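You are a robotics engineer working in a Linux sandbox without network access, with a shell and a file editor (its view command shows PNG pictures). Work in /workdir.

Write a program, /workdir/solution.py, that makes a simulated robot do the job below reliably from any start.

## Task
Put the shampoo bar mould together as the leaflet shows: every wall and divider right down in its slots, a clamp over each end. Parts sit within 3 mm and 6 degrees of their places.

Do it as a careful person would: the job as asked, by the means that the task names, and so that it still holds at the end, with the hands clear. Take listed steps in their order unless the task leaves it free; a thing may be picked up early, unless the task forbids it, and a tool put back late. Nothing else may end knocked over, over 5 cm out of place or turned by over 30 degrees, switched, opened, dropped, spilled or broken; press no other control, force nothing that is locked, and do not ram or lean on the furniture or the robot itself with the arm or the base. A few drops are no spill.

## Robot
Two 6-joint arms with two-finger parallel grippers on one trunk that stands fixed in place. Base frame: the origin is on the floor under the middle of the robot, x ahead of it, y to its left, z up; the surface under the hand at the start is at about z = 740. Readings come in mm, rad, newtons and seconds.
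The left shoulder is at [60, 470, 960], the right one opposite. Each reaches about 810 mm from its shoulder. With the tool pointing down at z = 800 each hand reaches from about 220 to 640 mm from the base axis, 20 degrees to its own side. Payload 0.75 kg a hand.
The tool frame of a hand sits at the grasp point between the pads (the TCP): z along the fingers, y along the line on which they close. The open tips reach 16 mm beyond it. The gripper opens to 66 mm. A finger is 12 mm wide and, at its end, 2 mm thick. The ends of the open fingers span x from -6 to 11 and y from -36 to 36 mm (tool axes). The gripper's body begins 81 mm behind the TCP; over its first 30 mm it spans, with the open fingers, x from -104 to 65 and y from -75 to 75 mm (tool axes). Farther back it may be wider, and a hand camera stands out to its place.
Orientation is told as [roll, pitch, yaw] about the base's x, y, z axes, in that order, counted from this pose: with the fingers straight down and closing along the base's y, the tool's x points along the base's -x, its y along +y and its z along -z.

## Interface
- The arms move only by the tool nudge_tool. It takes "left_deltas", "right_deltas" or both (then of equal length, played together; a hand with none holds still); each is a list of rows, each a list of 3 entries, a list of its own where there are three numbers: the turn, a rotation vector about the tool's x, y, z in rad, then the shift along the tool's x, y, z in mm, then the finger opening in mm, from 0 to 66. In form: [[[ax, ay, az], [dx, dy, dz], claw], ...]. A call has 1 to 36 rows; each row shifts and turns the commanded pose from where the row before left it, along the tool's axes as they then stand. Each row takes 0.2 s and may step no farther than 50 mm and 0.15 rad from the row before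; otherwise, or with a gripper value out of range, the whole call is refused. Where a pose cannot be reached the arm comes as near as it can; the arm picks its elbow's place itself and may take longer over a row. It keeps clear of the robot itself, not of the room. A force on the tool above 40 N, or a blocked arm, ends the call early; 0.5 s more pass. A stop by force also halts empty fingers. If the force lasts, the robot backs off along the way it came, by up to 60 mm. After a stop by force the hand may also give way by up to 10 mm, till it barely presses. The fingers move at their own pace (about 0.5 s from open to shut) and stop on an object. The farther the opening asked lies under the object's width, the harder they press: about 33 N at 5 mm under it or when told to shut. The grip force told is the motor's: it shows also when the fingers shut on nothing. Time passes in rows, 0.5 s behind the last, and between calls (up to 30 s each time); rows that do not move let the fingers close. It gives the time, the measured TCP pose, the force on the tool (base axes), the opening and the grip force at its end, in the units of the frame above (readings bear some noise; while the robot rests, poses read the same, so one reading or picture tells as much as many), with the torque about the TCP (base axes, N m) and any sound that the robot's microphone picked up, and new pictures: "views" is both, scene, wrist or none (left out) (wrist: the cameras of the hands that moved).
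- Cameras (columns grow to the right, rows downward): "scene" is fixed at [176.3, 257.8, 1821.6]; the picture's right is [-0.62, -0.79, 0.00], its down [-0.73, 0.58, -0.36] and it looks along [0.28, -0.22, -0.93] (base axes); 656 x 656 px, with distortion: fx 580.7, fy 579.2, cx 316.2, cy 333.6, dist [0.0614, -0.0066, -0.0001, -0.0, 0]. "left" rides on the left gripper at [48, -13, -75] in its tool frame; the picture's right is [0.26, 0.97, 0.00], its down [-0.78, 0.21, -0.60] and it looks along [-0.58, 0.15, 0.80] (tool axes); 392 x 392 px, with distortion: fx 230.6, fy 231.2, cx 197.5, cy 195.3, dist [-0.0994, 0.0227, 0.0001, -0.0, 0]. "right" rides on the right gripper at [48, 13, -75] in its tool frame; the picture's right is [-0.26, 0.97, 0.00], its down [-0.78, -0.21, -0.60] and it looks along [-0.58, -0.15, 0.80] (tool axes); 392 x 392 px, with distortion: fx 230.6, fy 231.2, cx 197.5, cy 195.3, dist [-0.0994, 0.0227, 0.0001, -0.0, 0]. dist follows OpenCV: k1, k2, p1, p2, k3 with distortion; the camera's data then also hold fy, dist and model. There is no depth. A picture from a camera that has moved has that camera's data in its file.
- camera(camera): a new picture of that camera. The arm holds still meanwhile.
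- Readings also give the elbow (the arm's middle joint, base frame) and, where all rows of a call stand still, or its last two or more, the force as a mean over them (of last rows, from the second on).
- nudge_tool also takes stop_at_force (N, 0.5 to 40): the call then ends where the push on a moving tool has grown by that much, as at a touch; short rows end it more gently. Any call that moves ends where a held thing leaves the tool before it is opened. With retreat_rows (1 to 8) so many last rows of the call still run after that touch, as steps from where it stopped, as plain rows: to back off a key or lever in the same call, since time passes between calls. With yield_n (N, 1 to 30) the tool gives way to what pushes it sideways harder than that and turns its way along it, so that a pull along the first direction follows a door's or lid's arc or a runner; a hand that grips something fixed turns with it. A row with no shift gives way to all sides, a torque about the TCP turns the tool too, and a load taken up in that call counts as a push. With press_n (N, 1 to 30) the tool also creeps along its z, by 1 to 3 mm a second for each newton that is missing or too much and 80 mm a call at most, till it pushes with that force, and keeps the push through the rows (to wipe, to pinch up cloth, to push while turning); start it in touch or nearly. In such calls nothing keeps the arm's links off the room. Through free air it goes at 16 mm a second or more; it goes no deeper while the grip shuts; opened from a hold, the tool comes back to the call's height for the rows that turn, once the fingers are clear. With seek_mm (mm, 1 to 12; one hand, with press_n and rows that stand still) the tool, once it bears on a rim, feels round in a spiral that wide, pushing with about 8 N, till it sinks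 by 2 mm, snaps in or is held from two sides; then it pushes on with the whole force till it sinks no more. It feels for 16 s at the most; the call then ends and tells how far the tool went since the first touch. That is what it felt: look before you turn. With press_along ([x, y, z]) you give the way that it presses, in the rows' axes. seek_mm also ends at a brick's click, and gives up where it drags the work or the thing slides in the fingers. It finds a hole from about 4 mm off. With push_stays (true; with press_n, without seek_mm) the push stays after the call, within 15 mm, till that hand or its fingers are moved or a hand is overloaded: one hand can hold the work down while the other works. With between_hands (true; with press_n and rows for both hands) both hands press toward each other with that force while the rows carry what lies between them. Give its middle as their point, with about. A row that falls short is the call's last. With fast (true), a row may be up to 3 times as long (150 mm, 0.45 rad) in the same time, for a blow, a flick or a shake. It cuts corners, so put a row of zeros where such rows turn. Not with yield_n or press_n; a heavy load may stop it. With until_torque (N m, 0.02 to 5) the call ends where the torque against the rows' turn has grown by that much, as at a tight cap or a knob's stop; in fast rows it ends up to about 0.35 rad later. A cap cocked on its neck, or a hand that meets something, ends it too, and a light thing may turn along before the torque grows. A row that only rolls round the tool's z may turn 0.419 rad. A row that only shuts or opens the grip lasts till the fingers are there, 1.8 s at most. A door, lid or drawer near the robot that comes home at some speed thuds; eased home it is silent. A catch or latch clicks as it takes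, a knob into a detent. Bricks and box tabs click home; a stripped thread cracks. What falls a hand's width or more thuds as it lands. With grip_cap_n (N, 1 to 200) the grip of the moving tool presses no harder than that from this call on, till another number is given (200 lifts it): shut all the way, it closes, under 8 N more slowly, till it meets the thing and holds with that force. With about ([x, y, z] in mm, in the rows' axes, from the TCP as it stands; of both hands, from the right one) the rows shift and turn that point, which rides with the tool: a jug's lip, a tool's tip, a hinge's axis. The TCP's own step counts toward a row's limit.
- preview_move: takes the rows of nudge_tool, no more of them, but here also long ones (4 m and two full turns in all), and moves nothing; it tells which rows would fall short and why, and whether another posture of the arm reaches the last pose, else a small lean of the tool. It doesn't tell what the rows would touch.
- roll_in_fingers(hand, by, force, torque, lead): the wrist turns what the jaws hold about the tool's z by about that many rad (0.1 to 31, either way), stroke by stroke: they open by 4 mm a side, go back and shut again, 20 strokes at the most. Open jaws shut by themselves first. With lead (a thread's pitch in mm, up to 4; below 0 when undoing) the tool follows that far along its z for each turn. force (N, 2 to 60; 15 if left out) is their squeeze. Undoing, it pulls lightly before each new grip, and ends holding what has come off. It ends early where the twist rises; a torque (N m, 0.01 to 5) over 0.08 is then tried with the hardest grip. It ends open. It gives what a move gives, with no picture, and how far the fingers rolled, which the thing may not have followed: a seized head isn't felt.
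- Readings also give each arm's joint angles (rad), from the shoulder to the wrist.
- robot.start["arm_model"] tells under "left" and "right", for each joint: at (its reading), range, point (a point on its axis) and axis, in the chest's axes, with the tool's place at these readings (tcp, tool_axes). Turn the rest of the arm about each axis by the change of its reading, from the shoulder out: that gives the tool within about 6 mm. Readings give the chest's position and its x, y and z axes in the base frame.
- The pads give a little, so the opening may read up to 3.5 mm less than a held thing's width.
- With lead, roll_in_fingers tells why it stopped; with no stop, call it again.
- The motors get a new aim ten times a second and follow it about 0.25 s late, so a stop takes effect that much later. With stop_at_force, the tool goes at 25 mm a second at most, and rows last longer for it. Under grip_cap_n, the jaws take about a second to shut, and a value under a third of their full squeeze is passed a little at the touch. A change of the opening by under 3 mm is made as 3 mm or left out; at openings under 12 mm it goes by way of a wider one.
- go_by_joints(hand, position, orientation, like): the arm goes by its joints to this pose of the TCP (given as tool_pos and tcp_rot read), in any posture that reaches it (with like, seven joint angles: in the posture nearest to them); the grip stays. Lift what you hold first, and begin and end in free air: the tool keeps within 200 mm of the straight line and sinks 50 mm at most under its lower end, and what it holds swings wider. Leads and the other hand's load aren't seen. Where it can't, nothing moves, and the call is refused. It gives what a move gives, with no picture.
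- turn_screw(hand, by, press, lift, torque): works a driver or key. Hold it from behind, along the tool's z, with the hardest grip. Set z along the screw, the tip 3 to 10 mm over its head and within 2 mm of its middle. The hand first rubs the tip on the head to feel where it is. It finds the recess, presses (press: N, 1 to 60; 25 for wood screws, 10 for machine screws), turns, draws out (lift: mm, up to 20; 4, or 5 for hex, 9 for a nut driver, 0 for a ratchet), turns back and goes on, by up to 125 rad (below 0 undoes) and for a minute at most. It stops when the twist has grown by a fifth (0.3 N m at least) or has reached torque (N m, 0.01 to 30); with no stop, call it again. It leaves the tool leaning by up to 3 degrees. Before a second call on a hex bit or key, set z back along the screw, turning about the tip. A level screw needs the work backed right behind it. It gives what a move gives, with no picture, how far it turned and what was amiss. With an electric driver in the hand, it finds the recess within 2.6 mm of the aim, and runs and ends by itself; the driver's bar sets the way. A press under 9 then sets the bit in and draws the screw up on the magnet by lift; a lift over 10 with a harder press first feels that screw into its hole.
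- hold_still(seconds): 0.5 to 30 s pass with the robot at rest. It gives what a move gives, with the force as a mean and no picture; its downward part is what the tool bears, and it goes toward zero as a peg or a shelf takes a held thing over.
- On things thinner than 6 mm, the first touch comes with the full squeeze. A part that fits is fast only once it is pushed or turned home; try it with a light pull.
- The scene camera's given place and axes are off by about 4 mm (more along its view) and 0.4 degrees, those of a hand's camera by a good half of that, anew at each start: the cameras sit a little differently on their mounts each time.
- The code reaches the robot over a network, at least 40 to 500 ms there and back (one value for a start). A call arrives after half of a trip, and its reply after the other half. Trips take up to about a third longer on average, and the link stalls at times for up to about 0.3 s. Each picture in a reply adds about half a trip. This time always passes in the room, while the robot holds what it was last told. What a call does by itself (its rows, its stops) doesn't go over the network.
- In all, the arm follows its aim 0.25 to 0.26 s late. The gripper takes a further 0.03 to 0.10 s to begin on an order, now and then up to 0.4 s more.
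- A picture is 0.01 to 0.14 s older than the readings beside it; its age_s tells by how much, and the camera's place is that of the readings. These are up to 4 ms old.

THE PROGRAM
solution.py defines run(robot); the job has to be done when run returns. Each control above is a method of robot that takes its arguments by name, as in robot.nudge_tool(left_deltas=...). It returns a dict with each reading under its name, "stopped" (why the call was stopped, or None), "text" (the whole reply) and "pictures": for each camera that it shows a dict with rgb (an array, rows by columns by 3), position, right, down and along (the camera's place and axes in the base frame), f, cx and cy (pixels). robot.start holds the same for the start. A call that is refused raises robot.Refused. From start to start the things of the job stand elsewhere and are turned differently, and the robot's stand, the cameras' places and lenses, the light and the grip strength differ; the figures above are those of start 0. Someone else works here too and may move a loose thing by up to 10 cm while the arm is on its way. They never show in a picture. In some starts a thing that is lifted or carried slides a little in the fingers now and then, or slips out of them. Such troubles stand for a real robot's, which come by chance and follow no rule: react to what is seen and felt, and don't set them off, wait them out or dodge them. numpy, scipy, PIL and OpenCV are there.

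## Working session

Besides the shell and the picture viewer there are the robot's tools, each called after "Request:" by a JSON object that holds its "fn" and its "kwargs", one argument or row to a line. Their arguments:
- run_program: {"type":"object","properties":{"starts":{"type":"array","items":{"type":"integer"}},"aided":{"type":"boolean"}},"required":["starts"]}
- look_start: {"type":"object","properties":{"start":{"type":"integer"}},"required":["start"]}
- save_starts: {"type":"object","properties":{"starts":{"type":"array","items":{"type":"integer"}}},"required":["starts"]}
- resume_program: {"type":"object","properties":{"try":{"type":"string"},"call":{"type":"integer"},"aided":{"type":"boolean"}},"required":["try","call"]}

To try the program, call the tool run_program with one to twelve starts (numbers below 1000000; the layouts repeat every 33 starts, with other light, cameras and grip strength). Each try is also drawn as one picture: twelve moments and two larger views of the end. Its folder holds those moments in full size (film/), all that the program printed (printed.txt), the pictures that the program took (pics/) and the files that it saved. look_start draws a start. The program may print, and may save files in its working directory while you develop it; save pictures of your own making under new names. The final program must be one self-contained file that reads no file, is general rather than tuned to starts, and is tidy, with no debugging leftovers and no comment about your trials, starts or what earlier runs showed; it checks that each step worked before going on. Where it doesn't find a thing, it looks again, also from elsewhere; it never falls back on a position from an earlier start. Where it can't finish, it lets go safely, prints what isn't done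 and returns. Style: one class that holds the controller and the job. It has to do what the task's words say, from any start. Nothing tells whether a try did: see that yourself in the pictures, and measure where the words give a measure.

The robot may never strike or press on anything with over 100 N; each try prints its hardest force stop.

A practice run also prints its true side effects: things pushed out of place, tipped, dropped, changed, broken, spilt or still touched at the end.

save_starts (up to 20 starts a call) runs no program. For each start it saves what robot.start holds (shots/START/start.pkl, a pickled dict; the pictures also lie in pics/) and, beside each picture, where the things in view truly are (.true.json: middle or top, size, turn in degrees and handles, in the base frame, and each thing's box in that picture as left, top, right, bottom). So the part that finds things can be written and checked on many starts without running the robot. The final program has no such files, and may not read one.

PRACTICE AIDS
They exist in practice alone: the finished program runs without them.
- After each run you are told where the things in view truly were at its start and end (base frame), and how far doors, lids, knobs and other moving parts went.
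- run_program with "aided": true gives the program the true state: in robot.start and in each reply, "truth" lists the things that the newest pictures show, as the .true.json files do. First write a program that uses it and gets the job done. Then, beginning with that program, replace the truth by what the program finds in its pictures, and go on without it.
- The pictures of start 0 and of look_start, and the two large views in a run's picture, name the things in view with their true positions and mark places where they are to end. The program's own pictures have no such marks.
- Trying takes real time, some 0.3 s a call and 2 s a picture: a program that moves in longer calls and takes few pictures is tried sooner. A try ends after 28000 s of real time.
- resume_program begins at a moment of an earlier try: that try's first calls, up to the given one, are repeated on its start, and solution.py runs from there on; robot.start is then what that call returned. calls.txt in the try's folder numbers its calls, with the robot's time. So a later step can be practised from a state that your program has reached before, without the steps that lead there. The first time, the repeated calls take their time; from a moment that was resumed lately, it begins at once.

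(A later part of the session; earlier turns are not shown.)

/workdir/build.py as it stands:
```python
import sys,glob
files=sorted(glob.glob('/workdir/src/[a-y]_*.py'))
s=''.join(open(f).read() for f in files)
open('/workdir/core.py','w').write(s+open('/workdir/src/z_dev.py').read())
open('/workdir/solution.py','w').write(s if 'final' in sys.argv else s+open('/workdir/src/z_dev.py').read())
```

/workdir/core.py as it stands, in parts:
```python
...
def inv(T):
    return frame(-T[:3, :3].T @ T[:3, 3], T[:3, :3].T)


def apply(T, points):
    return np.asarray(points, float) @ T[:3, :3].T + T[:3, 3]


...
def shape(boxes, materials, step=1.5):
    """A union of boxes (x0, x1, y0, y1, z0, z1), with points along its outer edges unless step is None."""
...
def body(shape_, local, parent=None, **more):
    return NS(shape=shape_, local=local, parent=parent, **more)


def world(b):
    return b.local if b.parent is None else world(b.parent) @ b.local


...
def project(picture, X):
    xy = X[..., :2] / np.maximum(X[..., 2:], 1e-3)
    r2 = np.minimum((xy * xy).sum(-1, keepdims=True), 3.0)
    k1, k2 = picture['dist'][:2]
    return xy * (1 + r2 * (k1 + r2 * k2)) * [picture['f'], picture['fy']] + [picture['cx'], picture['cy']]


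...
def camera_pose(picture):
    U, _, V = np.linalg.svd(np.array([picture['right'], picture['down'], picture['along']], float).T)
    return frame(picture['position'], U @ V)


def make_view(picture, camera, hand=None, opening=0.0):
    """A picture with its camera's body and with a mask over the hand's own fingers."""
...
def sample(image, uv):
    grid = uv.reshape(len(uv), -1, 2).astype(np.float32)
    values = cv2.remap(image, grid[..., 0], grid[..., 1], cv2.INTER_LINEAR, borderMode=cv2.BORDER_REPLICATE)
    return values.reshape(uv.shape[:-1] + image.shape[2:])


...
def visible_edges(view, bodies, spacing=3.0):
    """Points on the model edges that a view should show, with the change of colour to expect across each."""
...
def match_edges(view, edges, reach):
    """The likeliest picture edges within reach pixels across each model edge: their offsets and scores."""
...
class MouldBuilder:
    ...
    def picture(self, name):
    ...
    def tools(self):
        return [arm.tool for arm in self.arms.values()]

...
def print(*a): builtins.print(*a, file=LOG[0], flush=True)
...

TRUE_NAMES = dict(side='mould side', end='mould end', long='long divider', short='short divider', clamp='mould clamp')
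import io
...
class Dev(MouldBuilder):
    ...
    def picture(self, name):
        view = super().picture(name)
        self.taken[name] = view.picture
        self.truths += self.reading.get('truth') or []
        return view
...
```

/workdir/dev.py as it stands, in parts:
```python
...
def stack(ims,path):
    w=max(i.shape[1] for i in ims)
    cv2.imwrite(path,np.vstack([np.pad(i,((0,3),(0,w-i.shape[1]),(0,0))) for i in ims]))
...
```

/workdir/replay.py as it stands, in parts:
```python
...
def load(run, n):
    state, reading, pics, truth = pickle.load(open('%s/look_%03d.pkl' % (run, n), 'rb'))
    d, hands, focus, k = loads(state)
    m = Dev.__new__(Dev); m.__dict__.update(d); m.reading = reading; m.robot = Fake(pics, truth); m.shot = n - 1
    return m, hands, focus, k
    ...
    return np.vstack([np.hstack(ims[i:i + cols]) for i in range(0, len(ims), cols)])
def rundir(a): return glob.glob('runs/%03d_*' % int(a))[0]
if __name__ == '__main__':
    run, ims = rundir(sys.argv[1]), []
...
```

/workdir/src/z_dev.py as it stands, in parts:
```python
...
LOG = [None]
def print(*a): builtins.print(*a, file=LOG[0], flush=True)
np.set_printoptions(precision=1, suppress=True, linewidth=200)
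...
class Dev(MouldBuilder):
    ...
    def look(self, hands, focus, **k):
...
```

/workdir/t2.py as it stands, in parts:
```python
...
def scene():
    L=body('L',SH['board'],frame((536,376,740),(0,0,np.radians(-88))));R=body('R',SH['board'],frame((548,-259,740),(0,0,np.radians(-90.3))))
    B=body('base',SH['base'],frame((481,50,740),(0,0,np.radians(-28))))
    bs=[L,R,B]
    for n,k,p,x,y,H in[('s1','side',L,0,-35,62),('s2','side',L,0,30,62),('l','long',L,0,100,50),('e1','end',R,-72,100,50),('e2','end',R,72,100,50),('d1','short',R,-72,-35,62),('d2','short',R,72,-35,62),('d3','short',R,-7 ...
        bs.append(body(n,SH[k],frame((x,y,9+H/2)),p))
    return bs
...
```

```bash
cd /workdir
cat > sm.py <<'E'
import sys,glob,re
# short view of a log: sm.py run start
f=glob.glob('runs/%03d_start%s/log.txt'%(int(sys.argv[1]),sys.argv[2]))[0]
n=0
for l in open(f):
    l=l.rstrip()
    m=re.match(r'  look (\d+)',l)
    if m: n=m.group(1); continue
    m=re.search(r'\*(\w+ \d+/\d+).*?\ds (.*)',l)
    if m: print('    L%s %s %s'%(n,m.group(1),m.group(2))); continue
    print(re.sub(r' q \[.*?\]','',l)[:150])
E
python sm.py 17 4 | head -110
```

```text
    L1 base 411/461 abs [0.4 1.0] yaw -89 true -89
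    L2 base 306/421 abs [0.4 1.0] yaw -89 true -89
== drag [528.4 -17.0] -89 -> [360.0 0.0] -49 room [12 10 11 13 23 32 42 50] w 15.5
    L3 base 206/241 abs [0.1 0.1] yaw -82 true -81
    L4 base 213/241 abs [1.9 -0.2] yaw -73 true -73
    L5 base 219/241 abs [2.5 -1.0] yaw -66 true -66
    L6 base 214/239 abs [4.1 -1.8] yaw -60 true -60
    L7 base 214/241 abs [3.2 -3.3] yaw -60 true -60
    L8 base 225/254 abs [3.4 -2.9] yaw -58 true -58
    L9 base 247/281 abs [4.6 -3.2] yaw -55 true -55
    L10 base 253/285 abs [6.8 -3.8] yaw -52 true -52
    L11 base 245/279 abs [7.3 -4.3] yaw -51 true -50
    L12 base 246/283 abs [8.1 -5.3] yaw -49 true -48
   now [358.1 -2.3] -49
    L13 base 424/461 abs [5.2 2.2] yaw -46 true -46
== pick left side [514.0 278.0 780.0] t 73.4
    L14 side 196/209 abs [0.9 0.4 0.0]
  plan cost 0.10 tilt 0 lean -18 tips [0.0 0.0 12.0] w 11.1
    L15 side 587/656 rel [0.0 0.0 0.5]
    L16 side 614/687 rel [-0.0 -1.0 0.8]
  entry    near [-5.1 -0.5 16.5] far [-4.9 -0.2 24.4] roll 0.0 F [1.2 -0.2 2.8] w 11.1 slip [1.1 -0.4 0.5 -0.2 -0.1 -0.2]
  entered  near [0.1 -0.5 3.3] far [0.3 -0.2 11.9] roll 0.0 F [2.5 -1.5 3.2] w 11.1 slip [1.1 -0.4 0.5 -0.2 -0.1 -0.2]
  down     near [-0.3 -0.7 -0.4] far [-0.3 -0.8 0.8] roll -0.3 F [-6.7 9.1 12.6] w 11.1 slip [1.1 -0.4 0.5 -0.2 -0.1 -0.2]
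    L17 side 479/546 rel [0.2 -0.4 0.2]
  seen     near [0.0 -0.9 0.2] far [0.0 -1.6 0.2] roll -0.5 F [-6.1 10.2 3.6] w 11.1 slip [1.1 -0.5 0.4 -0.4 -0.4 -0.3]
== pick left side [580.1 278.4 780.0] t 120.6
    L18 side 169/184 abs [2.1 0.1 0.0]
  plan cost 0.10 tilt 0 lean -18 tips [0.0 0.0 12.0] w 11.1
    L19 side 208/276 rel [0.1 0.0 0.3]
    L20 side 259/314 rel [0.3 -0.6 0.4]
  entry    near [-4.4 -0.5 15.4] far [-4.3 -0.1 22.7] roll -0.1 F [-0.4 2.2 1.1] w 11.1 slip [-0.8 -0.2 2.3 -0.5 -0.5 -0.4]
  entered  near [0.5 -0.0 3.9] far [0.6 -0.7 12.0] roll 0.1 F [2.0 -2.9 2.8] w 11.1 slip [-0.8 -0.2 2.3 -0.5 -0.5 -0.4]
  down     near [0.1 -0.4 3.6] far [0.1 -1.1 5.0] roll 0.2 F [-6.3 11.3 17.7] w 11.1 slip [-0.8 -0.2 2.3 -0.5 -0.5 -0.4]
    L21 side 204/249 rel [0.3 -1.0 0.6]
  seen     near [-1.2 -1.9 0.6] far [-1.1 -0.5 8.7] roll 0.6 F [-5.2 8.8 11.0] w 11.1 slip [-0.7 -0.3 2.6 -0.5 -2.1 -0.3]
== pick right end [650.4 -413.0 774.0] t 167.0
    L22 end 118/123 abs [1.6 -2.4 0.0]
  plan cost 0.92 tilt 2 lean -6 tips [14.0 0.0 6.0] w 8.9
    L23 end 281/316 rel [1.7 0.1 -0.1]
    L24 end 273/311 rel [1.7 -0.5 0.6]
  entry    near [-3.0 -0.2 53.8] far [-2.8 -0.3 61.3] roll -0.2 F [12.4 11.4 -2.5] w 8.9 slip [-1.1 -1.7 -1.1 0.2 0.1 -0.0]
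  entered  near [0.6 -0.2 43.4] far [1.0 -0.5 51.6] roll -0.2 F [8.6 9.2 -0.8] w 8.9 slip [-1.1 -1.7 -1.1 0.2 0.1 -0.0]
  down     near [-1.3 -0.3 0.7] far [-1.3 -0.3 1.9] roll 0.1 F [0.0 0.9 6.7] w 8.9 slip [-1.1 -1.7 -1.1 0.2 0.1 -0.0]
    L25 end 227/261 rel [1.2 0.3 0.4]
  seen     near [0.2 0.5 1.7] far [0.2 -0.7 1.0] roll 0.0 F [-4.5 -5.2 -0.1] w 8.9 slip [-1.8 -1.6 -0.2 0.1 0.2 -0.0]
== pick right end [656.8 -262.4 774.0] t 217.7
    L26 end 174/189 abs [12.4 4.1 0.0]
  plan cost 0.76 tilt 2 lean -24 tips [26.0 -0.0 6.0] w 8.9
    L27 end 209/233 rel [1.8 -0.5 -0.0]
    L28 end 206/232 rel [2.4 0.1 0.1]
  entry    near [-2.3 -0.1 52.3] far [-2.0 -0.2 59.4] roll 0.2 F [1.2 3.5 2.2] w 8.9 slip [0.6 1.6 -0.3 0.1 0.4 0.2]
  entered  near [1.4 -0.3 40.9] far [1.7 -0.5 48.5] roll -0.1 F [0.6 0.5 3.3] w 8.9 slip [0.6 1.6 -0.3 0.1 0.4 0.2]
  down     near [-0.2 -0.6 -0.2] far [-0.2 -0.5 0.6] roll 0.0 F [-2.6 -3.6 10.4] w 8.9 slip [0.6 1.6 -0.3 0.1 0.4 0.2]
    L29 end 108/112 rel [3.1 0.0 -0.7]
  seen     near [-0.5 -0.9 -1.0] far [-0.5 0.1 -0.4] roll 0.1 F [-1.7 -3.1 5.1] w 8.9 slip [0.5 1.7 -0.5 -0.1 0.8 0.1]
== pick left long [650.1 278.6 774.0] t 264.5
    L30 long 253/268 abs [2.5 0.5 0.0]
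  plan cost 0.26 tilt 0 lean -18 tips [-40.0 0.0 6.0] w 3.0
    L31 long 328/364 rel [-0.1 0.1 -0.2]
    L32 long 339/376 rel [0.4 0.3 0.1]
  entry    near [-2.9 -0.9 53.2] far [-2.8 -0.7 60.6] roll 0.1 F [0.6 0.5 3.4] w 3.0 slip [1.0 0.1 2.6 -0.2 -0.3 -0.1]
  entered  near [-4.1 -0.8 46.2] far [-3.7 -0.8 58.2] roll -0.0 F [1.9 -2.6 12.8] w 3.0 slip [1.0 0.1 2.6 -0.2 -0.3 -0.1]
  !! stop left stopped in row 12 (left hand): the force on the tool passed its limit at 47 N (the readings are from after the stop); the commanded pos
  down     near [-10.5 -2.7 45.8] far [-10.2 -2.1 58.1] roll -0.6 F [2.0 -3.1 3.1] w 3.0 slip [1.0 0.1 2.6 -0.2 -0.3 -0.1]
    L33 long 338/375 rel [-1.6 0.3 -1.2]
  seen     near [-2.7 -1.2 48.7] far [-2.7 -1.3 48.9] roll -0.4 F [-0.9 -0.7 -2.4] w 3.0 slip [0.4 0.1 -0.7 0.0 2.8 -0.1]
== pick right short [521.8 -262.2 780.0] t 316.4
    L34 short 61/131 abs [9.0 0.5 0.0]
  !! stop right stopped in row 8 (right hand): the force on the tool passed its limit at 43 N (the readings are from after the stop); the commanded po
  plan cost 0.06 tilt 0 lean -18 tips [-16.0 0.0 12.0] w 0.0
    L35 short 51/268 rel [69.7 238.2 75.0]
    L36 short 57/270 rel [65.6 244.3 68.0]
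  entry    near [-3.1 -0.6 54.7] far [-2.9 -0.5 61.3] roll 0.2 F [3.6 4.9 2.0] w 0.0 slip [-2.9 0.1 -22.3 0.0 -2.3 0.1]
  entered  near [0.8 0.4 44.0] far [1.0 0.6 51.3] roll 0.3 F [2.1 1.6 2.5] w 0.0 slip [-2.9 0.1 -22.3 0.0 -2.3 0.1]
  down     near [-3.5 -2.0 0.8] far [-3.5 -3.0 2.6] roll 0.1 F [0.9 1.6 4.0] w 0.0 slip [-2.9 0.1 -22.3 0.0 -2.3 0.1]
    L37 short 22/165 rel [59.1 240.0 14.6]
  seen     near [-0.6 -3.8 0.4] far [-0.6 -5.5 0.5] roll 0.2 F [0.7 1.5 -0.4] w 0.0 slip [-3.7 -0.5 -21.1 0.1 -2.6 0.1]
== pick right short [521.2 -406.2 780.0] t 371.5
    L38 short 91/126 abs [3.7 1.3 -0.0]
  plan cost 0.06 tilt 0 lean -18 tips [-16.0 0.0 12.0] w 3.0
    L39 short 201/234 rel [1.7 0.2 0.4]
    L40 short 195/231 rel [2.4 -0.2 -1.6]
  entry    near [-4.4 -1.4 56.5] far [-4.1 -2.5 64.1] roll 0.2 F [4.9 1.3 12.3] w 3.0 slip [10.8 -1.5 -7.0 0.3 1.3 0.3]
  entered  near [3.5 0.5 40.2] far [3.7 -1.4 46.7] roll 0.6 F [0.7 -0.9 11.8] w 3.0 slip [10.8 -1.5 -7.0 0.3 1.3 0.3]
  down     near [-1.8 1.5 -4.2] far [-1.8 1.1 -3.2] roll 0.2 F [3.2 3.2 10.3] w 3.0 slip [10.8 -1.5 -7.0 0.3 1.3 0.3]
    L41 short 35/92 rel [11.2 -3.5 -48.8]
  seen     near [5.3 -2.8 -0.5] far [5.4 -3.8 -1.1] roll -0.4 F [5.3 5.8 1.9] w 3.0 slip [8.2 -1.1 -7.0 0.2 1.8 0.1]
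== pick right short [586.8 -262.6 780.0] t 421.1
    L42 short 47/108 abs [9.1 1.6 -0.0]
  plan cost 0.06 tilt 0 lean -18 tips [16.0 -0.0 12.0] w 0.0
    L43 short 55/245 rel [1.1 -49.1 57.9]
    L44 short 58/246 rel [-1.8 -53.3 60.7]
  entry    near [-3.6 -0.1 54.2] far [-3.4 -0.1 61.1] roll 0.1 F [0.0 1.1 4.3] w 0.0 slip [-1.1 -1.9 -16.4 -0.2 -4.5 0.1]
  entered  near [0.7 -0.7 40.4] far [1.0 -1.0 47.4] roll 0.1 F [0.4 1.3 4.3] w 0.0 slip [-1.1 -1.9 -16.4 -0.2 -4.5 0.1]
  down     near [-1.5 -0.5 -5.2] far [-1.5 -0.4 -5.2] roll -0.2 F [0.7 2.3 4.2] w 0.0 slip [-1.1 -1.9 -16.4 -0.2 -4.5 0.1]
    L45 short 32/91 rel [5.5 -51.9 -6.8]
  seen     near [-0.8 0.6 -8.5] far [-0.8 2.1 -7.6] roll 0.3 F [-1.4 -0.8 -2.1] w 0.0 slip [-0.2 -2.3 -17.1 -0.1 -3.9 0.1]
== pick right short [585.9 -406.4 780.0] t 480.2
    L46 short 105/125 abs [1.9 -2.0 0.0]
  plan cost 0.06 tilt 0 lean -18 tips [-16.0 0.0 12.0] w 3.0
    L47 short 189/257 rel [-1.7 -1.4 0.5]
    L48 short 207/253 rel [-1.9 -0.2 0.6]
  entry    near [-3.6 -0.2 53.6] far [-3.3 -0.4 60.7] roll 0.1 F [-0.9 -3.8 1.5] w 3.0 slip [-4.8 -1.5 4.7 0.2 -0.6 0.5]
  entered  near [1.9 -0.0 41.2] far [2.1 0.2 48.2] roll -0.0 F [0.8 1.2 3.7] w 3.0 slip [-4.8 -1.5 4.7 0.2 -0.6 0.5]
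  !! stop right stopped in row 13 (right hand): the force on the tool passed its limit at 40 N (the readings are from after the stop); the commanded p
  down     near [-7.2 1.5 41.0] far [-7.1 1.3 45.5] roll 0.1 F [-0.3 -1.3 3.3] w 3.0 slip [-4.8 -1.5 4.7 0.2 -0.6 0.5]
    L49 short 188/235 rel [-1.7 -1.0 0.1]
  seen     near [-4.2 0.5 43.7] far [-4.2 -0.1 44.5] roll -0.7 F [-0.3 -2.0 -2.1] w 3.0 slip [-5.9 -1.6 5.4 -0.3 0.8 0.2]
== pick right clamp [379.2 -352.6 763.0] t 527.2
    L50 clamp 187/208 abs [-1.3 -1.5 0.0]Exception ignored on flushing sys.stdout:
BrokenPipeError: [Errno 32] Broken pipe
```

```bash
cd /workdir && sed -i "s#def rundir(a): return glob.glob('runs/%03d_\*' % int(a))\[0\]#def rundir(a): return 'runs/%03d_start%s' % (int(a.split(':')[0]), a.split(':')[1])#" replay.py && python replay.py 17:4 22 26 34 38 42 46 && python - <<'E'
import pickle,glob
for n in (13,22,23,26,27,34,38):
    t=pickle.load(open('/workdir/runs/017_start4/look_%03d.pkl'%n,'rb'))[3]
    print(n,[(x['name'][:9],x['centre'],x['yaw']) for x in t if 'centre' in x and x['centre'][1]<-150 and ('short' in x['name'] or 'board' in x['name'] or 'end' in x['name'])])
E
```

```text
  look 22 right shift [-4.1 -4.1 -3.1] jump [-10.6 -3.0 -12.6] [0.8 1.2 0.6] q [0.23 1.14 0.38 -0.35 1.73 1.76]
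      board 86/87 *end 118/123 short 111/126 short 197/229 0.1s abs [1.6 -2.4 0.0]
  look 26 right shift [5.6 1.7 6.1] jump [-1.8 -3.6 0.9] [1.0 -0.6 0.6] q [0.21 1.17 0.31 0.25 1.64 -1.35]
      board 89/89 *end 174/189 short 61/66 short 133/153 0.1s abs [12.4 4.1 0.0]
  look 34 right shift [-3.3 2.0 -1.7] jump [-0.8 7.3 1.4] [0.2 -1.1 2.4] q [0.59 0.82 0.97 -0.33 1.56 2.17]
      board 195/275 *short 61/131 short 20/48 short 37/134 short 24/79 clamp 72/86 0.1s abs [9.0 0.5 0.0]
  look 38 right shift [-1.7 -10.1 -9.6] jump [2.1 -5.7 -6.5] [0.9 -0.1 1.5] q [0.35 0.59 1.39 -0.39 1.32 2.01]
      board 124/229 *short 91/126 short 84/122 clamp 70/95 0.1s abs [3.7 1.3 -0.0]
  look 42 right shift [-2.2 -2.7 -1.9] jump [1.0 -4.9 -0.2] [0.8 1.4 0.1] q [0.52 1.15 0.35 -0.34 1.85 2.04]
      board 174/189 *short 47/108 short 20/53 clamp 42/43 0.1s abs [9.1 1.6 -0.0]
  look 46 right shift [-9.6 1.5 2.6] jump [-5.7 5.9 5.7] [0.1 -3.3 2.1] q [0.30 0.82 0.96 -0.37 1.49 1.90]
      board 106/170 *short 105/125 clamp 21/30 0.1s abs [1.9 -2.0 0.0]
13 [('mould end', [655.0, -263.0, 774.0], -90.0), ('mould end', [655.0, -407.0, 774.0], -90.0), ('short div', [520.0, -263.0, 780.0], -90.0), ('short div', [520.0, -407.0, 780.0], -90.0), ('short div', [585.0, -263.0, 780.0], -90.0), ('short div', [585.0, -407.0, 780.0], -90.0), ('parts boa', [555.0, -335.0, 759.0], -90.0)]
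22 [('mould end', [655.0, -263.0, 774.0], -90.0), ('mould end', [655.0, -407.0, 774.0], -90.0), ('short div', [520.0, -263.0, 780.0], -90.0), ('short div', [520.0, -407.0, 780.0], -90.0), ('short div', [585.0, -263.0, 780.0], -90.0), ('short div', [585.0, -407.0, 780.0], -90.0), ('parts boa', [555.0, -335.0, 759.0], -90.0)]
23 [('mould end', [645.0, -266.0, 774.0], -91.0), ('short div', [510.0, -264.0, 780.0], -91.0), ('short div', [503.0, -407.0, 780.0], -91.0), ('short div', [575.0, -265.0, 780.0], -91.0), ('short div', [568.0, -406.0, 780.0], -91.0), ('parts boa', [544.0, -336.0, 759.0], -91.0), ('mould end', [645.0, -266.0, 774.0], -91.0), ('short div', [510.0, -264.0, 780.0], -91.0), ('short div', [503.0, -407.0, 780.0], -91.0), ('short div', [575.0, -265.0, 780.0], -91.0), ('short div', [568.0, -406.0, 780.0], -91.0), ('parts boa', [544.0, -336.0, 759.0], -91.0)]
26 [('mould end', [645.0, -266.0, 774.0], -91.0), ('short div', [510.0, -264.0, 780.0], -91.0), ('short div', [503.0, -407.0, 780.0], -91.0), ('short div', [575.0, -265.0, 780.0], -91.0), ('short div', [568.0, -406.0, 780.0], -91.0), ('parts boa', [544.0, -336.0, 759.0], -91.0)]
27 [('short div', [513.0, -263.0, 780.0], -92.0), ('short div', [517.0, -407.0, 780.0], -92.0), ('short div', [578.0, -265.0, 780.0], -92.0), ('short div', [582.0, -406.0, 780.0], -92.0), ('short div', [513.0, -263.0, 780.0], -92.0), ('short div', [517.0, -407.0, 780.0], -92.0), ('short div', [578.0, -265.0, 780.0], -92.0), ('short div', [582.0, -406.0, 780.0], -92.0)]
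34 [('short div', [513.0, -263.0, 780.0], -92.0), ('short div', [517.0, -407.0, 780.0], -92.0), ('short div', [578.0, -265.0, 780.0], -92.0), ('short div', [582.0, -406.0, 780.0], -92.0), ('parts boa', [550.0, -336.0, 759.0], -92.0)]
38 [('short div', [521.0, -262.0, 780.0], -92.0), ('short div', [517.0, -407.0, 780.0], -92.0), ('short div', [578.0, -264.0, 780.0], -92.0), ('short div', [582.0, -406.0, 780.0], -92.0), ('parts boa', [550.0, -336.0, 759.0], -92.0)]
```

View /workdir/v/m.png

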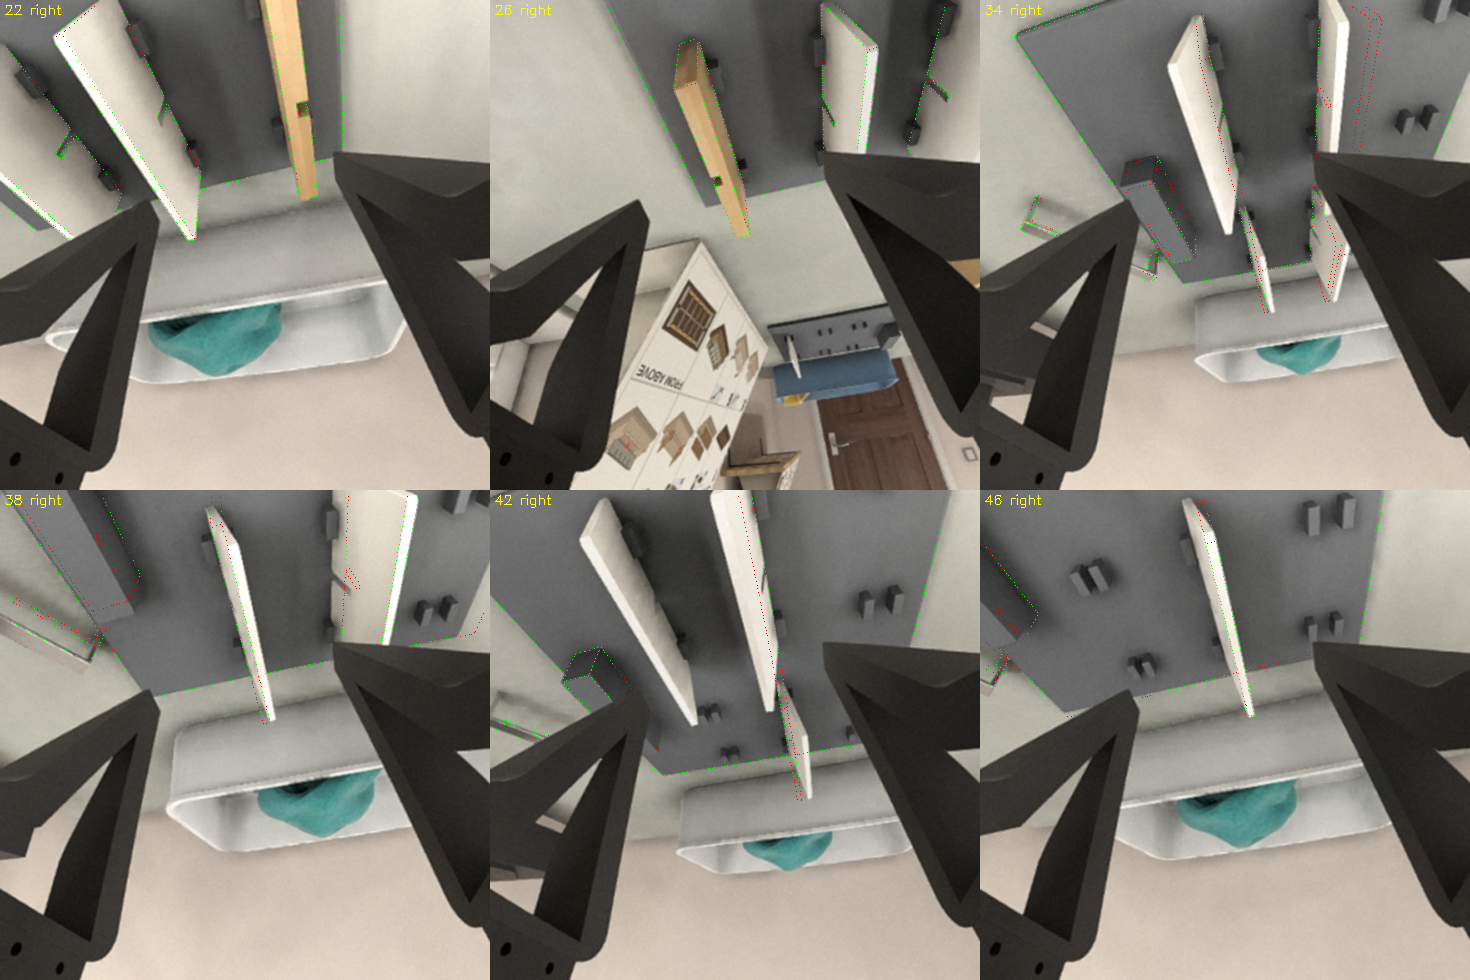

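```bash
cd /workdir && python sm.py 17 5 2>/dev/null | grep -vE "entry|seen|plan" | cut -c1-120 | sed -n '13,62p'; python - <<'E'
import pickle,glob
last=None
for f in sorted(glob.glob('/workdir/runs/017_start5/look_*.pkl')):
    d=pickle.load(open(f,'rb')); t=d[3]
    b=[(x['centre'],x['yaw']) for x in t if x['name']=='mould base'][:1]
    if b and b!=last: print(f[-7:-4],d[1]['time_s'],b); last=b
E
```

```text
    L12 base 191/212 abs [4.8 -8.7] yaw -52 true -52
   now [347.8 67.3] -52
    L13 base 488/492 abs [-1.7 -1.8] yaw -52 true -51
== pick left side [520.0 375.0 780.0] t 79.3
    L14 side 205/210 abs [0.5 0.2 0.0]
    L15 side 637/718 rel [-1.3 0.2 0.9]
    L16 side 601/678 rel [-1.1 0.5 0.0]
  entered  near [-0.2 -0.7 2.5] far [-0.0 0.2 11.3] roll -0.1 F [0.6 -2.4 3.2] w 11.2 slip [0.1 0.8 -5.7 0.1 -0.9 0.1]
  down     near [-1.9 0.0 -1.3] far [-1.9 0.1 1.2] roll -0.1 F [-4.2 5.9 14.0] w 11.2 slip [0.1 0.8 -5.7 0.1 -0.9 0.1]
    L17 side 504/566 rel [-1.0 1.0 0.5]
== pick left side [585.7 374.8 780.0] t 128.2
    L18 side 182/187 abs [0.6 -0.5 0.0]
    L19 side 260/321 rel [-0.4 -0.0 0.6]
    L20 side 278/337 rel [-0.8 -0.6 0.6]
  entered  near [0.5 -0.2 2.5] far [0.6 -1.9 10.7] roll 0.2 F [1.7 -1.0 3.3] w 11.2 slip [-0.2 -1.4 1.6 -0.6 -0.4 0.1]
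  down     near [-0.8 -0.6 -0.7] far [-0.8 -1.8 1.5] roll -0.0 F [-3.7 5.6 16.5] w 11.2 slip [-0.2 -1.4 1.6 -0.6 -0.4 0.
    L21 side 202/244 rel [-0.2 -0.6 0.3]
== pick right end [656.7 -309.5 774.0] t 175.5
    L22 end 140/144 abs [1.2 0.7 0.0]
    L23 end 266/282 rel [0.1 -0.4 0.0]
    L24 end 276/290 rel [-0.0 -0.2 0.6]
  entered  near [0.7 -1.1 41.2] far [1.0 -1.4 48.7] roll -0.2 F [15.7 18.7 -1.0] w 9.0 slip [0.2 -0.2 0.2 -0.8 -0.8 0.2]
  down     near [-1.1 -0.2 0.5] far [-1.1 0.3 0.8] roll 0.1 F [5.0 6.4 12.2] w 9.0 slip [0.2 -0.2 0.2 -0.8 -0.8 0.2]
    L25 end 227/247 rel [0.3 -0.6 0.1]
== pick right end [656.4 -162.8 774.0] t 223.3
    L26 end 177/197 abs [1.7 0.6 0.0]
    L27 end 195/211 rel [0.7 0.1 0.8]
    L28 end 193/212 rel [0.5 -0.2 1.1]
  entered  near [1.2 -0.3 42.3] far [1.4 -0.2 49.4] roll 0.1 F [0.5 2.3 3.5] w 9.0 slip [-1.0 -0.5 6.2 0.5 0.4 0.6]
  down     near [-2.7 -1.0 5.3] far [-2.7 -1.9 6.9] roll 0.0 F [-3.8 -12.2 12.2] w 9.0 slip [-1.0 -0.5 6.2 0.5 0.4 0.6]
    L29 end 98/107 rel [0.4 -0.5 -0.4]
== pick left long [655.7 374.7 774.0] t 278.8
    L30 long 207/217 abs [0.9 -0.5 0.0]
    L31 long 327/385 rel [0.5 1.1 -0.0]
    L32 long 352/425 rel [0.3 0.8 -0.4]
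  entered  near [-0.6 -0.7 41.7] far [-0.4 -0.5 50.0] roll -0.2 F [0.9 -0.5 6.3] w 3.0 slip [0.4 -0.8 4.8 -0.1 -0.6 0.3]
  down     near [-14.0 -1.4 17.0] far [-13.6 -2.6 30.2] roll -0.1 F [-8.7 12.0 34.3] w 3.0 slip [0.4 -0.8 4.8 -0.1 -0.6 
    L33 long 160/439 rel [-2.7 1.5 -9.0]
== pick right short [521.2 -163.6 780.0] t 322.2
    L34 short 129/129 abs [1.8 -1.7 -0.0]
    L35 short 117/240 rel [-2.6 -4.8 -0.4]
    L36 short 116/286 rel [0.6 -42.2 -8.0]
  entered  near [-1.6 -0.3 48.2] far [-1.2 -0.2 57.1] roll -0.4 F [11.4 7.6 1.5] w 4.0 slip [2.4 -3.3 -6.7 -1.2 -1.7 -0.
  down     near [-6.0 5.9 2.1] far [-6.0 8.8 3.6] roll -0.5 F [6.0 -4.7 16.1] w 3.0 slip [2.4 -3.3 -6.7 -1.2 -1.7 -0.1]
    L37 short 23/106 rel [8.9 -39.8 -33.7]
== pick right short [523.1 -308.3 780.0] t 372.2
    L38 short 110/128 abs [3.3 -1.0 0.0]
    L39 short 60/253 rel [2.5 42.1 -15.9]
    L40 short 76/237 rel [16.9 59.9 -18.6]
  !! stop right stopped in row 3 (right hand): the arm was blocked; the commanded pose is now the measured one ['stops s
001 19.2 [([589.0, 77.0, 752.0], -87.0)]
003 31.4 [([563.0, 84.0, 752.0], -86.0)]
004 35.0 [([520.0, 82.0, 752.0], -84.0)]
005 39.3 [([467.0, 69.0, 752.0], -85.0)]
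006 43.5 [([413.0, 59.0, 752.0], -87.0)]
007 46.5 [([390.0, 55.0, 752.0], -82.0)]
008 48.9 [([379.0, 56.0, 752.0], -78.0)]
009 51.7 [([369.0, 56.0, 752.0], -73.0)]
010 54.7 [([339.0, 67.0, 752.0], -49.0)]
012 58.9 [([343.0, 76.0, 752.0], -52.0)]
013 65.8 [([348.0, 72.0, 752.0], -51.0)]
035 335.8 [([333.0, 90.0, 752.0], -51.0)]
036 341.2 [([306.0, 117.0, 752.0], -53.0)]
037 356.6 [([303.0, 124.0, 752.0], -53.0)]
038 372.2 [([300.0, 126.0, 752.0], -54.0)]
040 396.3 [([299.0, 144.0, 752.0], -50.0)]
041 412.8 [([308.0, 192.0, 752.0], -34.0)]
046 482.9 [([308.0, 194.0, 752.0], -34.0)]
```

```bash
cd /workdir && python sm.py 17 7 2>/dev/null | grep -vE "entry" | cut -c1-130 | sed -n '14,200p' | awk '/pick right short/{c++} c==1 || /clamp/ {p=1} c==2{p=0} /pick .* clamp/{c=5;p=1} p'
```

```text
== pick right short [512.6 -180.9 780.0] t 297.6
    L34 short 123/123 abs [-0.8 2.0 0.0]
  !! stop right None ['right hand out of reach, approached as far as the arm can: row 1 (row 1: joint 2, 6 at its end (1 is at the
  !! stop right None ['right hand out of reach, approached as far as the arm can: row 4 (row 4: joint 6 at its end (1 is at the sh
  !! stop right None ['right hand out of reach, approached as far as the arm can: row 4 (row 4: joint 6 at its end (1 is at the sh
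  !! stop right None ['right hand out of reach, approached as far as the arm can: row 4 (row 4: joint 6 at its end (1 is at the sh
  plan cost 0.06 tilt 0 lean -18 tips [-16.0 0.0 12.0] w 0.0
    L35 short 61/247 rel [58.7 220.6 79.1]
    L36 short 48/236 rel [46.1 217.9 61.2]
  entered  near [0.9 -0.1 40.7] far [1.1 -0.1 48.0] roll 0.1 F [9.5 13.5 0.5] w 0.0 slip [8.6 0.2 -72.0 -0.1 -1.4 0.1]
  down     near [-3.0 -0.3 -0.5] far [-3.0 -0.9 0.4] roll 0.2 F [1.2 3.2 4.0] w 0.0 slip [8.6 0.2 -72.0 -0.1 -1.4 0.1]
    L37 short 54/147 rel [43.0 219.3 8.2]
  seen     near [-0.8 0.4 -7.3] far [-0.7 -0.6 -3.5] roll -0.0 F [-1.9 -2.7 -0.1] w 0.0 slip [7.0 1.3 -75.5 -0.3 -3.3 0.1]
== pick right clamp [338.7 -224.8 763.0] t 500.1
    L50 clamp 193/212 abs [-3.3 1.7 0.0]
  plan cost 0.10 tilt 0 lean -18 tips [0.0 0.0 6.0] w 11.5
    L51 clamp 221/274 rel [0.3 -0.9 -0.8]
    L52 clamp 227/261 rel [0.9 -0.4 -1.0]
  entered  near [-2.7 -0.5 19.1] far [-2.4 0.4 26.8] roll -0.0 F [-3.0 -2.1 2.4] w 11.5 slip [-2.0 3.2 8.7 -0.4 1.5 -1.1]
  down     near [-5.1 -0.3 11.3] far [-5.0 -0.9 14.8] roll 0.2 F [-6.8 -7.7 20.5] w 11.4 slip [-2.0 3.2 8.7 -0.4 1.5 -1.1]
    L53 clamp 181/218 rel [-2.5 -0.6 -1.9]
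  seen     near [-1.9 -0.8 10.4] far [-1.9 0.1 13.8] roll 0.5 F [-7.3 -9.1 15.7] w 11.4 slip [-2.9 3.4 9.1 -0.5 3.9 -1.0]
== pick left clamp [391.6 447.6 763.0] t 550.2
    L54 clamp 191/202 abs [0.5 1.1 0.0]
  plan cost 0.10 tilt 0 lean -18 tips [0.0 0.0 6.0] w 13.2
    L55 clamp 180/217 rel [-1.6 -0.2 -1.7]
    L56 clamp 177/209 rel [-1.0 0.2 -2.2]
  entered  near [-0.8 0.5 17.1] far [-0.6 0.1 24.0] roll -0.0 F [-0.2 -1.5 3.1] w 13.2 slip [-4.7 -2.3 4.1 0.9 2.4 0.0]
  down     near [-0.2 -2.3 5.7] far [-0.2 -3.0 7.3] roll -0.7 F [-6.9 6.0 27.5] w 13.2 slip [-4.7 -2.3 4.1 0.9 2.4 0.0]
    L57 clamp 174/192 rel [-1.1 0.4 -1.4]
  seen     near [-2.1 -1.2 4.7] far [-1.9 -2.6 10.4] roll -0.2 F [-6.4 6.0 17.9] w 13.3 slip [-3.5 -2.6 5.9 1.6 0.9 -0.3]
```

```bash
cd /workdir
cat > dd.py <<'E'
import pickle, json, glob, numpy as np, cv2
from core import *
def shot(n):
    st = pickle.load(open('/workdir/shots/%d/start.pkl' % n, 'rb'))
    tr = json.load(open(glob.glob('/workdir/shots/%d/pics/*scene.true.json' % n)[0]))
    tr = tr if isinstance(tr, list) else tr.get('things', tr)
    p = st['pictures']['scene']
    return make_view(p, body(None, camera_pose(p))), tr, st
def ortho(view, xs, ys, z):
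    X = np.stack([*np.meshgrid(xs, ys, indexing='ij'), np.full((len(xs), len(ys)), z)], -1)
    return sample(view.image, project(view.picture, apply(inv(world(view.camera)), X)))
def grid(ims, cols):
    ims = list(ims)
    while len(ims) % cols: ims.append(np.zeros_like(ims[0]))
    return np.vstack([np.hstack(ims[i:i + cols]) for i in range(0, len(ims), cols)])
E
python - <<'E'
from dd import *
ims=[]
for n in range(0,33):
    v,tr,st=shot(n)
    im=ortho(v,np.arange(760,200,-3.6),np.arange(620,-620,-3.6),760.)[...,::-1].astype(np.uint8).copy()
    cv2.putText(im,'%d %s'%(n,np.round(v.picture['position']).astype(int)),(2,12),0,.4,(0,0,255),1); ims.append(im)
cv2.imwrite('v/m.png',grid(ims,4))
print(tr[0])
E
```

```text
{'name': 'mould base', 'centre': [523.0, 38.0, 752.0], 'size': [270.0, 156.0, 24.0], 'yaw': -23.0, 'tilt': 0, 'foot_top_z': [740.0, 764.0], 'box': [198, 274, 312, 424]}
```

View /workdir/v/m.png

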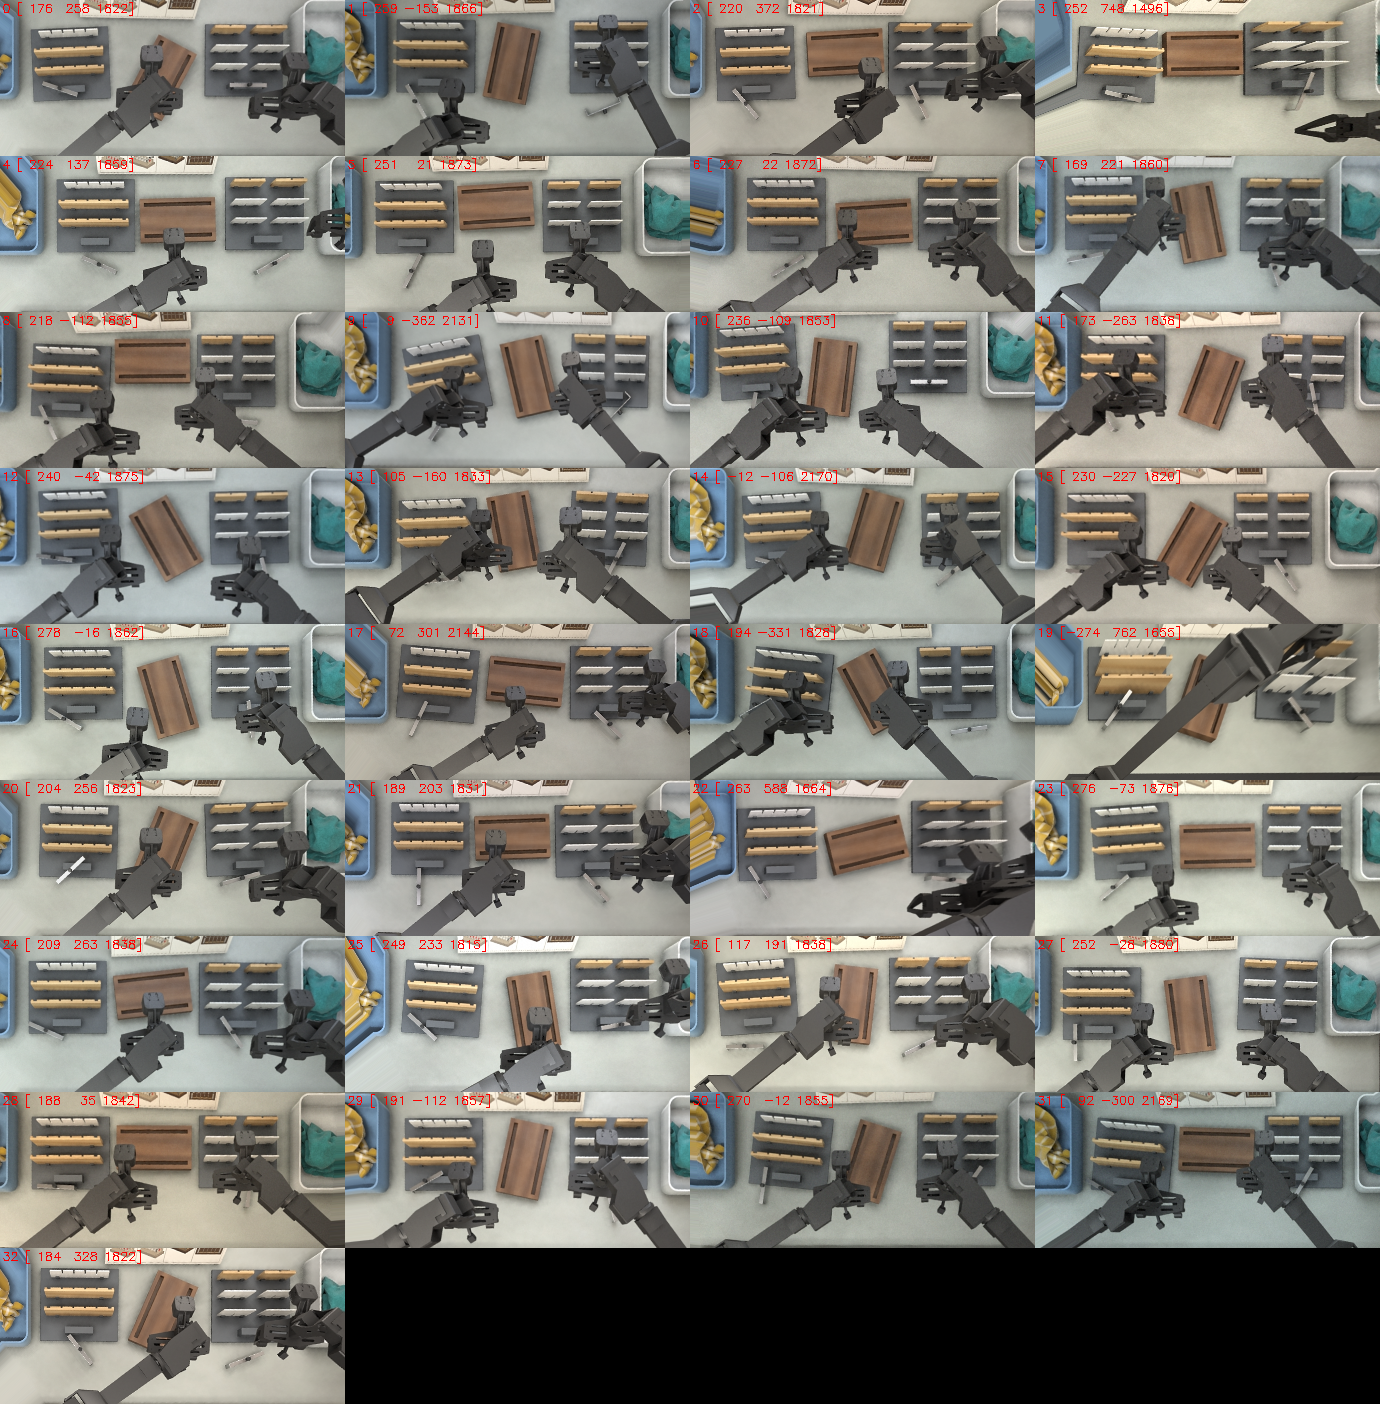

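```bash
cd /workdir && python - <<'E'
from dd import *
ims=[]
for n in range(0,40):
    v,tr,st=shot(n)
    for t in tr:
        if t['name']=='mould clamp':
            c=t['centre']
            im=ortho(v,c[0]+np.arange(84,-84,-1.25),c[1]+np.arange(84,-84,-1.25),c[2]+8.)[...,::-1].astype(np.uint8).copy()
            if np.percentile(im.mean(2)[45:90,45:90],70)<70: continue
            cv2.putText(im,'%d z%d t%d'%(n,c[2],t['tilt']),(2,10),0,.35,(0,0,255),1); ims.append(im)
cv2.imwrite('v/m.png',grid(ims,10))
for n in range(33):
    v,tr,st=shot(n)
    print(n,[(t['centre'][2],t['tilt']) for t in tr if t['name']=='mould clamp' and (t['centre'][2]!=763 or t['tilt'])],end='; ')
E
```

```text
Traceback (most recent call last):
  File "<stdin>", line 14, in <module>
TypeError: print() got an unexpected keyword argument 'end'
```

View /workdir/v/m.png

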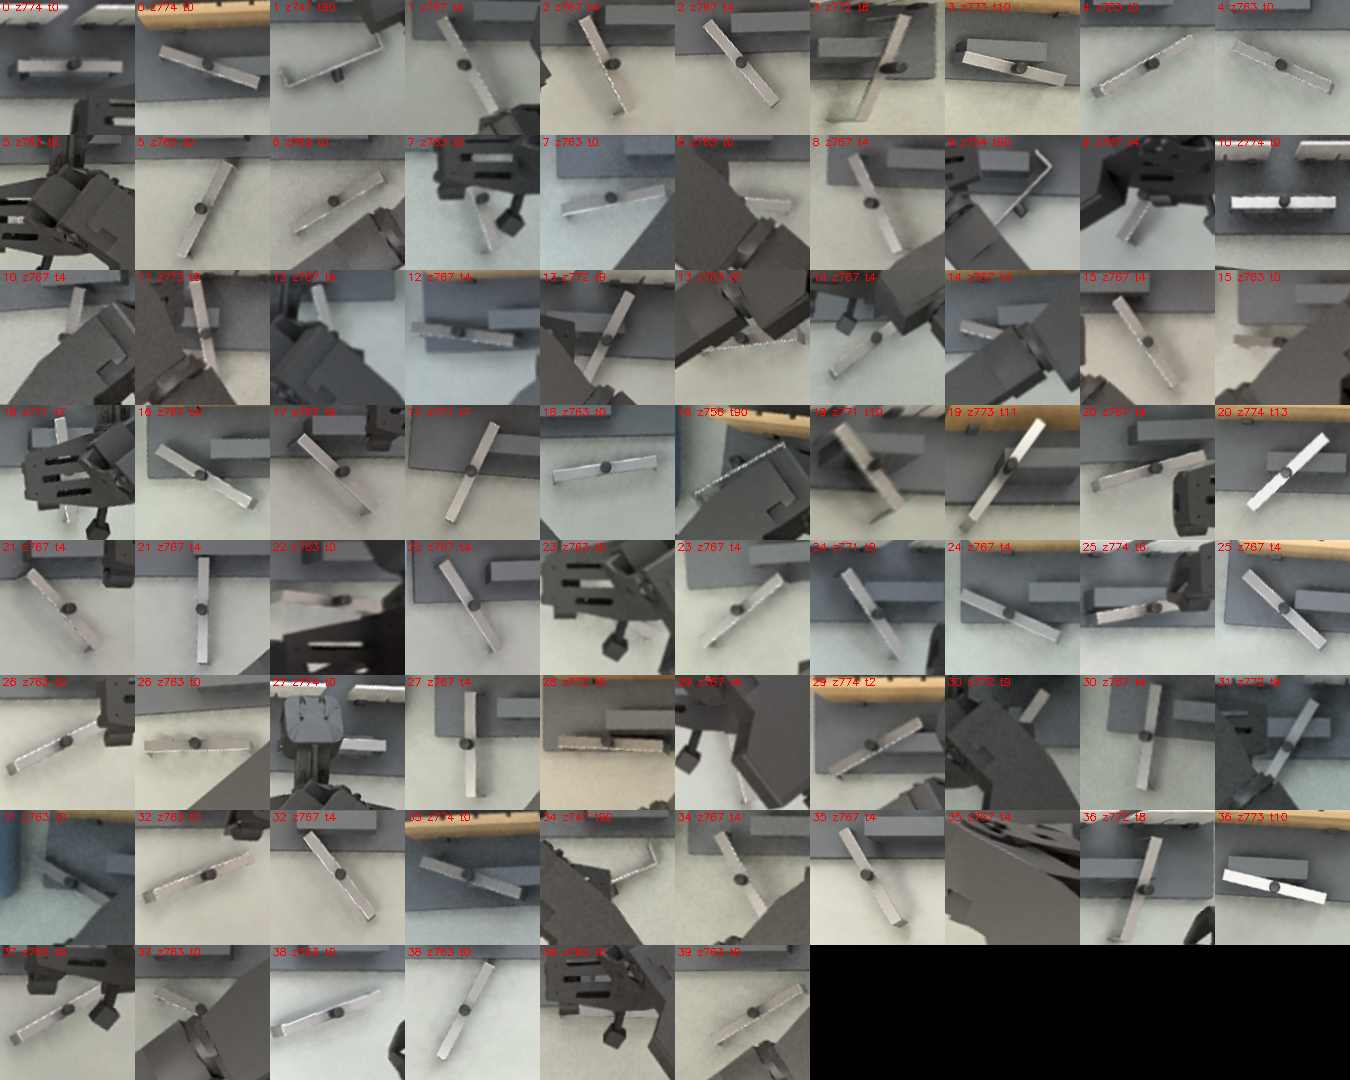

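```bash
cd /workdir && sed -i 's/^def print(\*a): builtins.print(\*a, file=LOG\[0\], flush=True)/def print(*a, **k): builtins.print(*a, file=LOG[0], flush=True, **k)/' src/z_dev.py && python build.py && cat > zoom.py <<'E'
"""zoom.py run:start n[l|r] ...: crops round the focus with model edges"""
import sys
from replay import *
def crop(v, near, focus, text, size=440, edges=True):
    P = project(v.picture, apply(inv(world(v.camera)) @ world(focus), focus.shape.points))
    P = P[(P > 0).all(1) & (P < v.mask.shape[0]).all(1)]
    c, r = (P.min(0) + P.max(0)) / 2, max(np.ptp(P, axis=0).max() / 2 + 12, 30); sc = size / (2 * r)
    M = np.array([[sc, 0, size / 2 - sc * c[0]], [0, sc, size / 2 - sc * c[1]]])
    im = cv2.warpAffine(v.picture['rgb'][..., ::-1].copy(), M, (size, size), flags=cv2.INTER_CUBIC)
    e = visible_edges(v, near)
    if edges and len(e.X) > 2:
        o, s = match_edges(v, e, 3)
        for u, h in zip(e.uv * sc + M[:, 2], ((np.abs(o) < 1.3) & (s > .15)).any(1)):
            cv2.circle(im, tuple(np.round(u).astype(int)), 1, (0, 255, 0) if h else (0, 0, 255), -1)
    cv2.putText(im, text, (4, 14), 0, 0.45, (0, 255, 255), 1)
    return im
if __name__ == '__main__':
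    ims = []
    for a in sys.argv[1:]:
        if ':' in a: run = rundir(a); continue
        m, hands, focus, k = load(run, int(a.rstrip('lr')))
        m.look(hands, focus, **k); views, near = m.last
        ims += [crop(v, near + m.tools(), focus, a) for h, v in zip(hands, views) if a[-1] in (h[0], *'0123456789')]
    cv2.imwrite('v/m.png', grid(ims, min(3, len(ims))))
E
python zoom.py 17:7 50 52 53l 56r 57r > /dev/null
```

```text
(no output)
```

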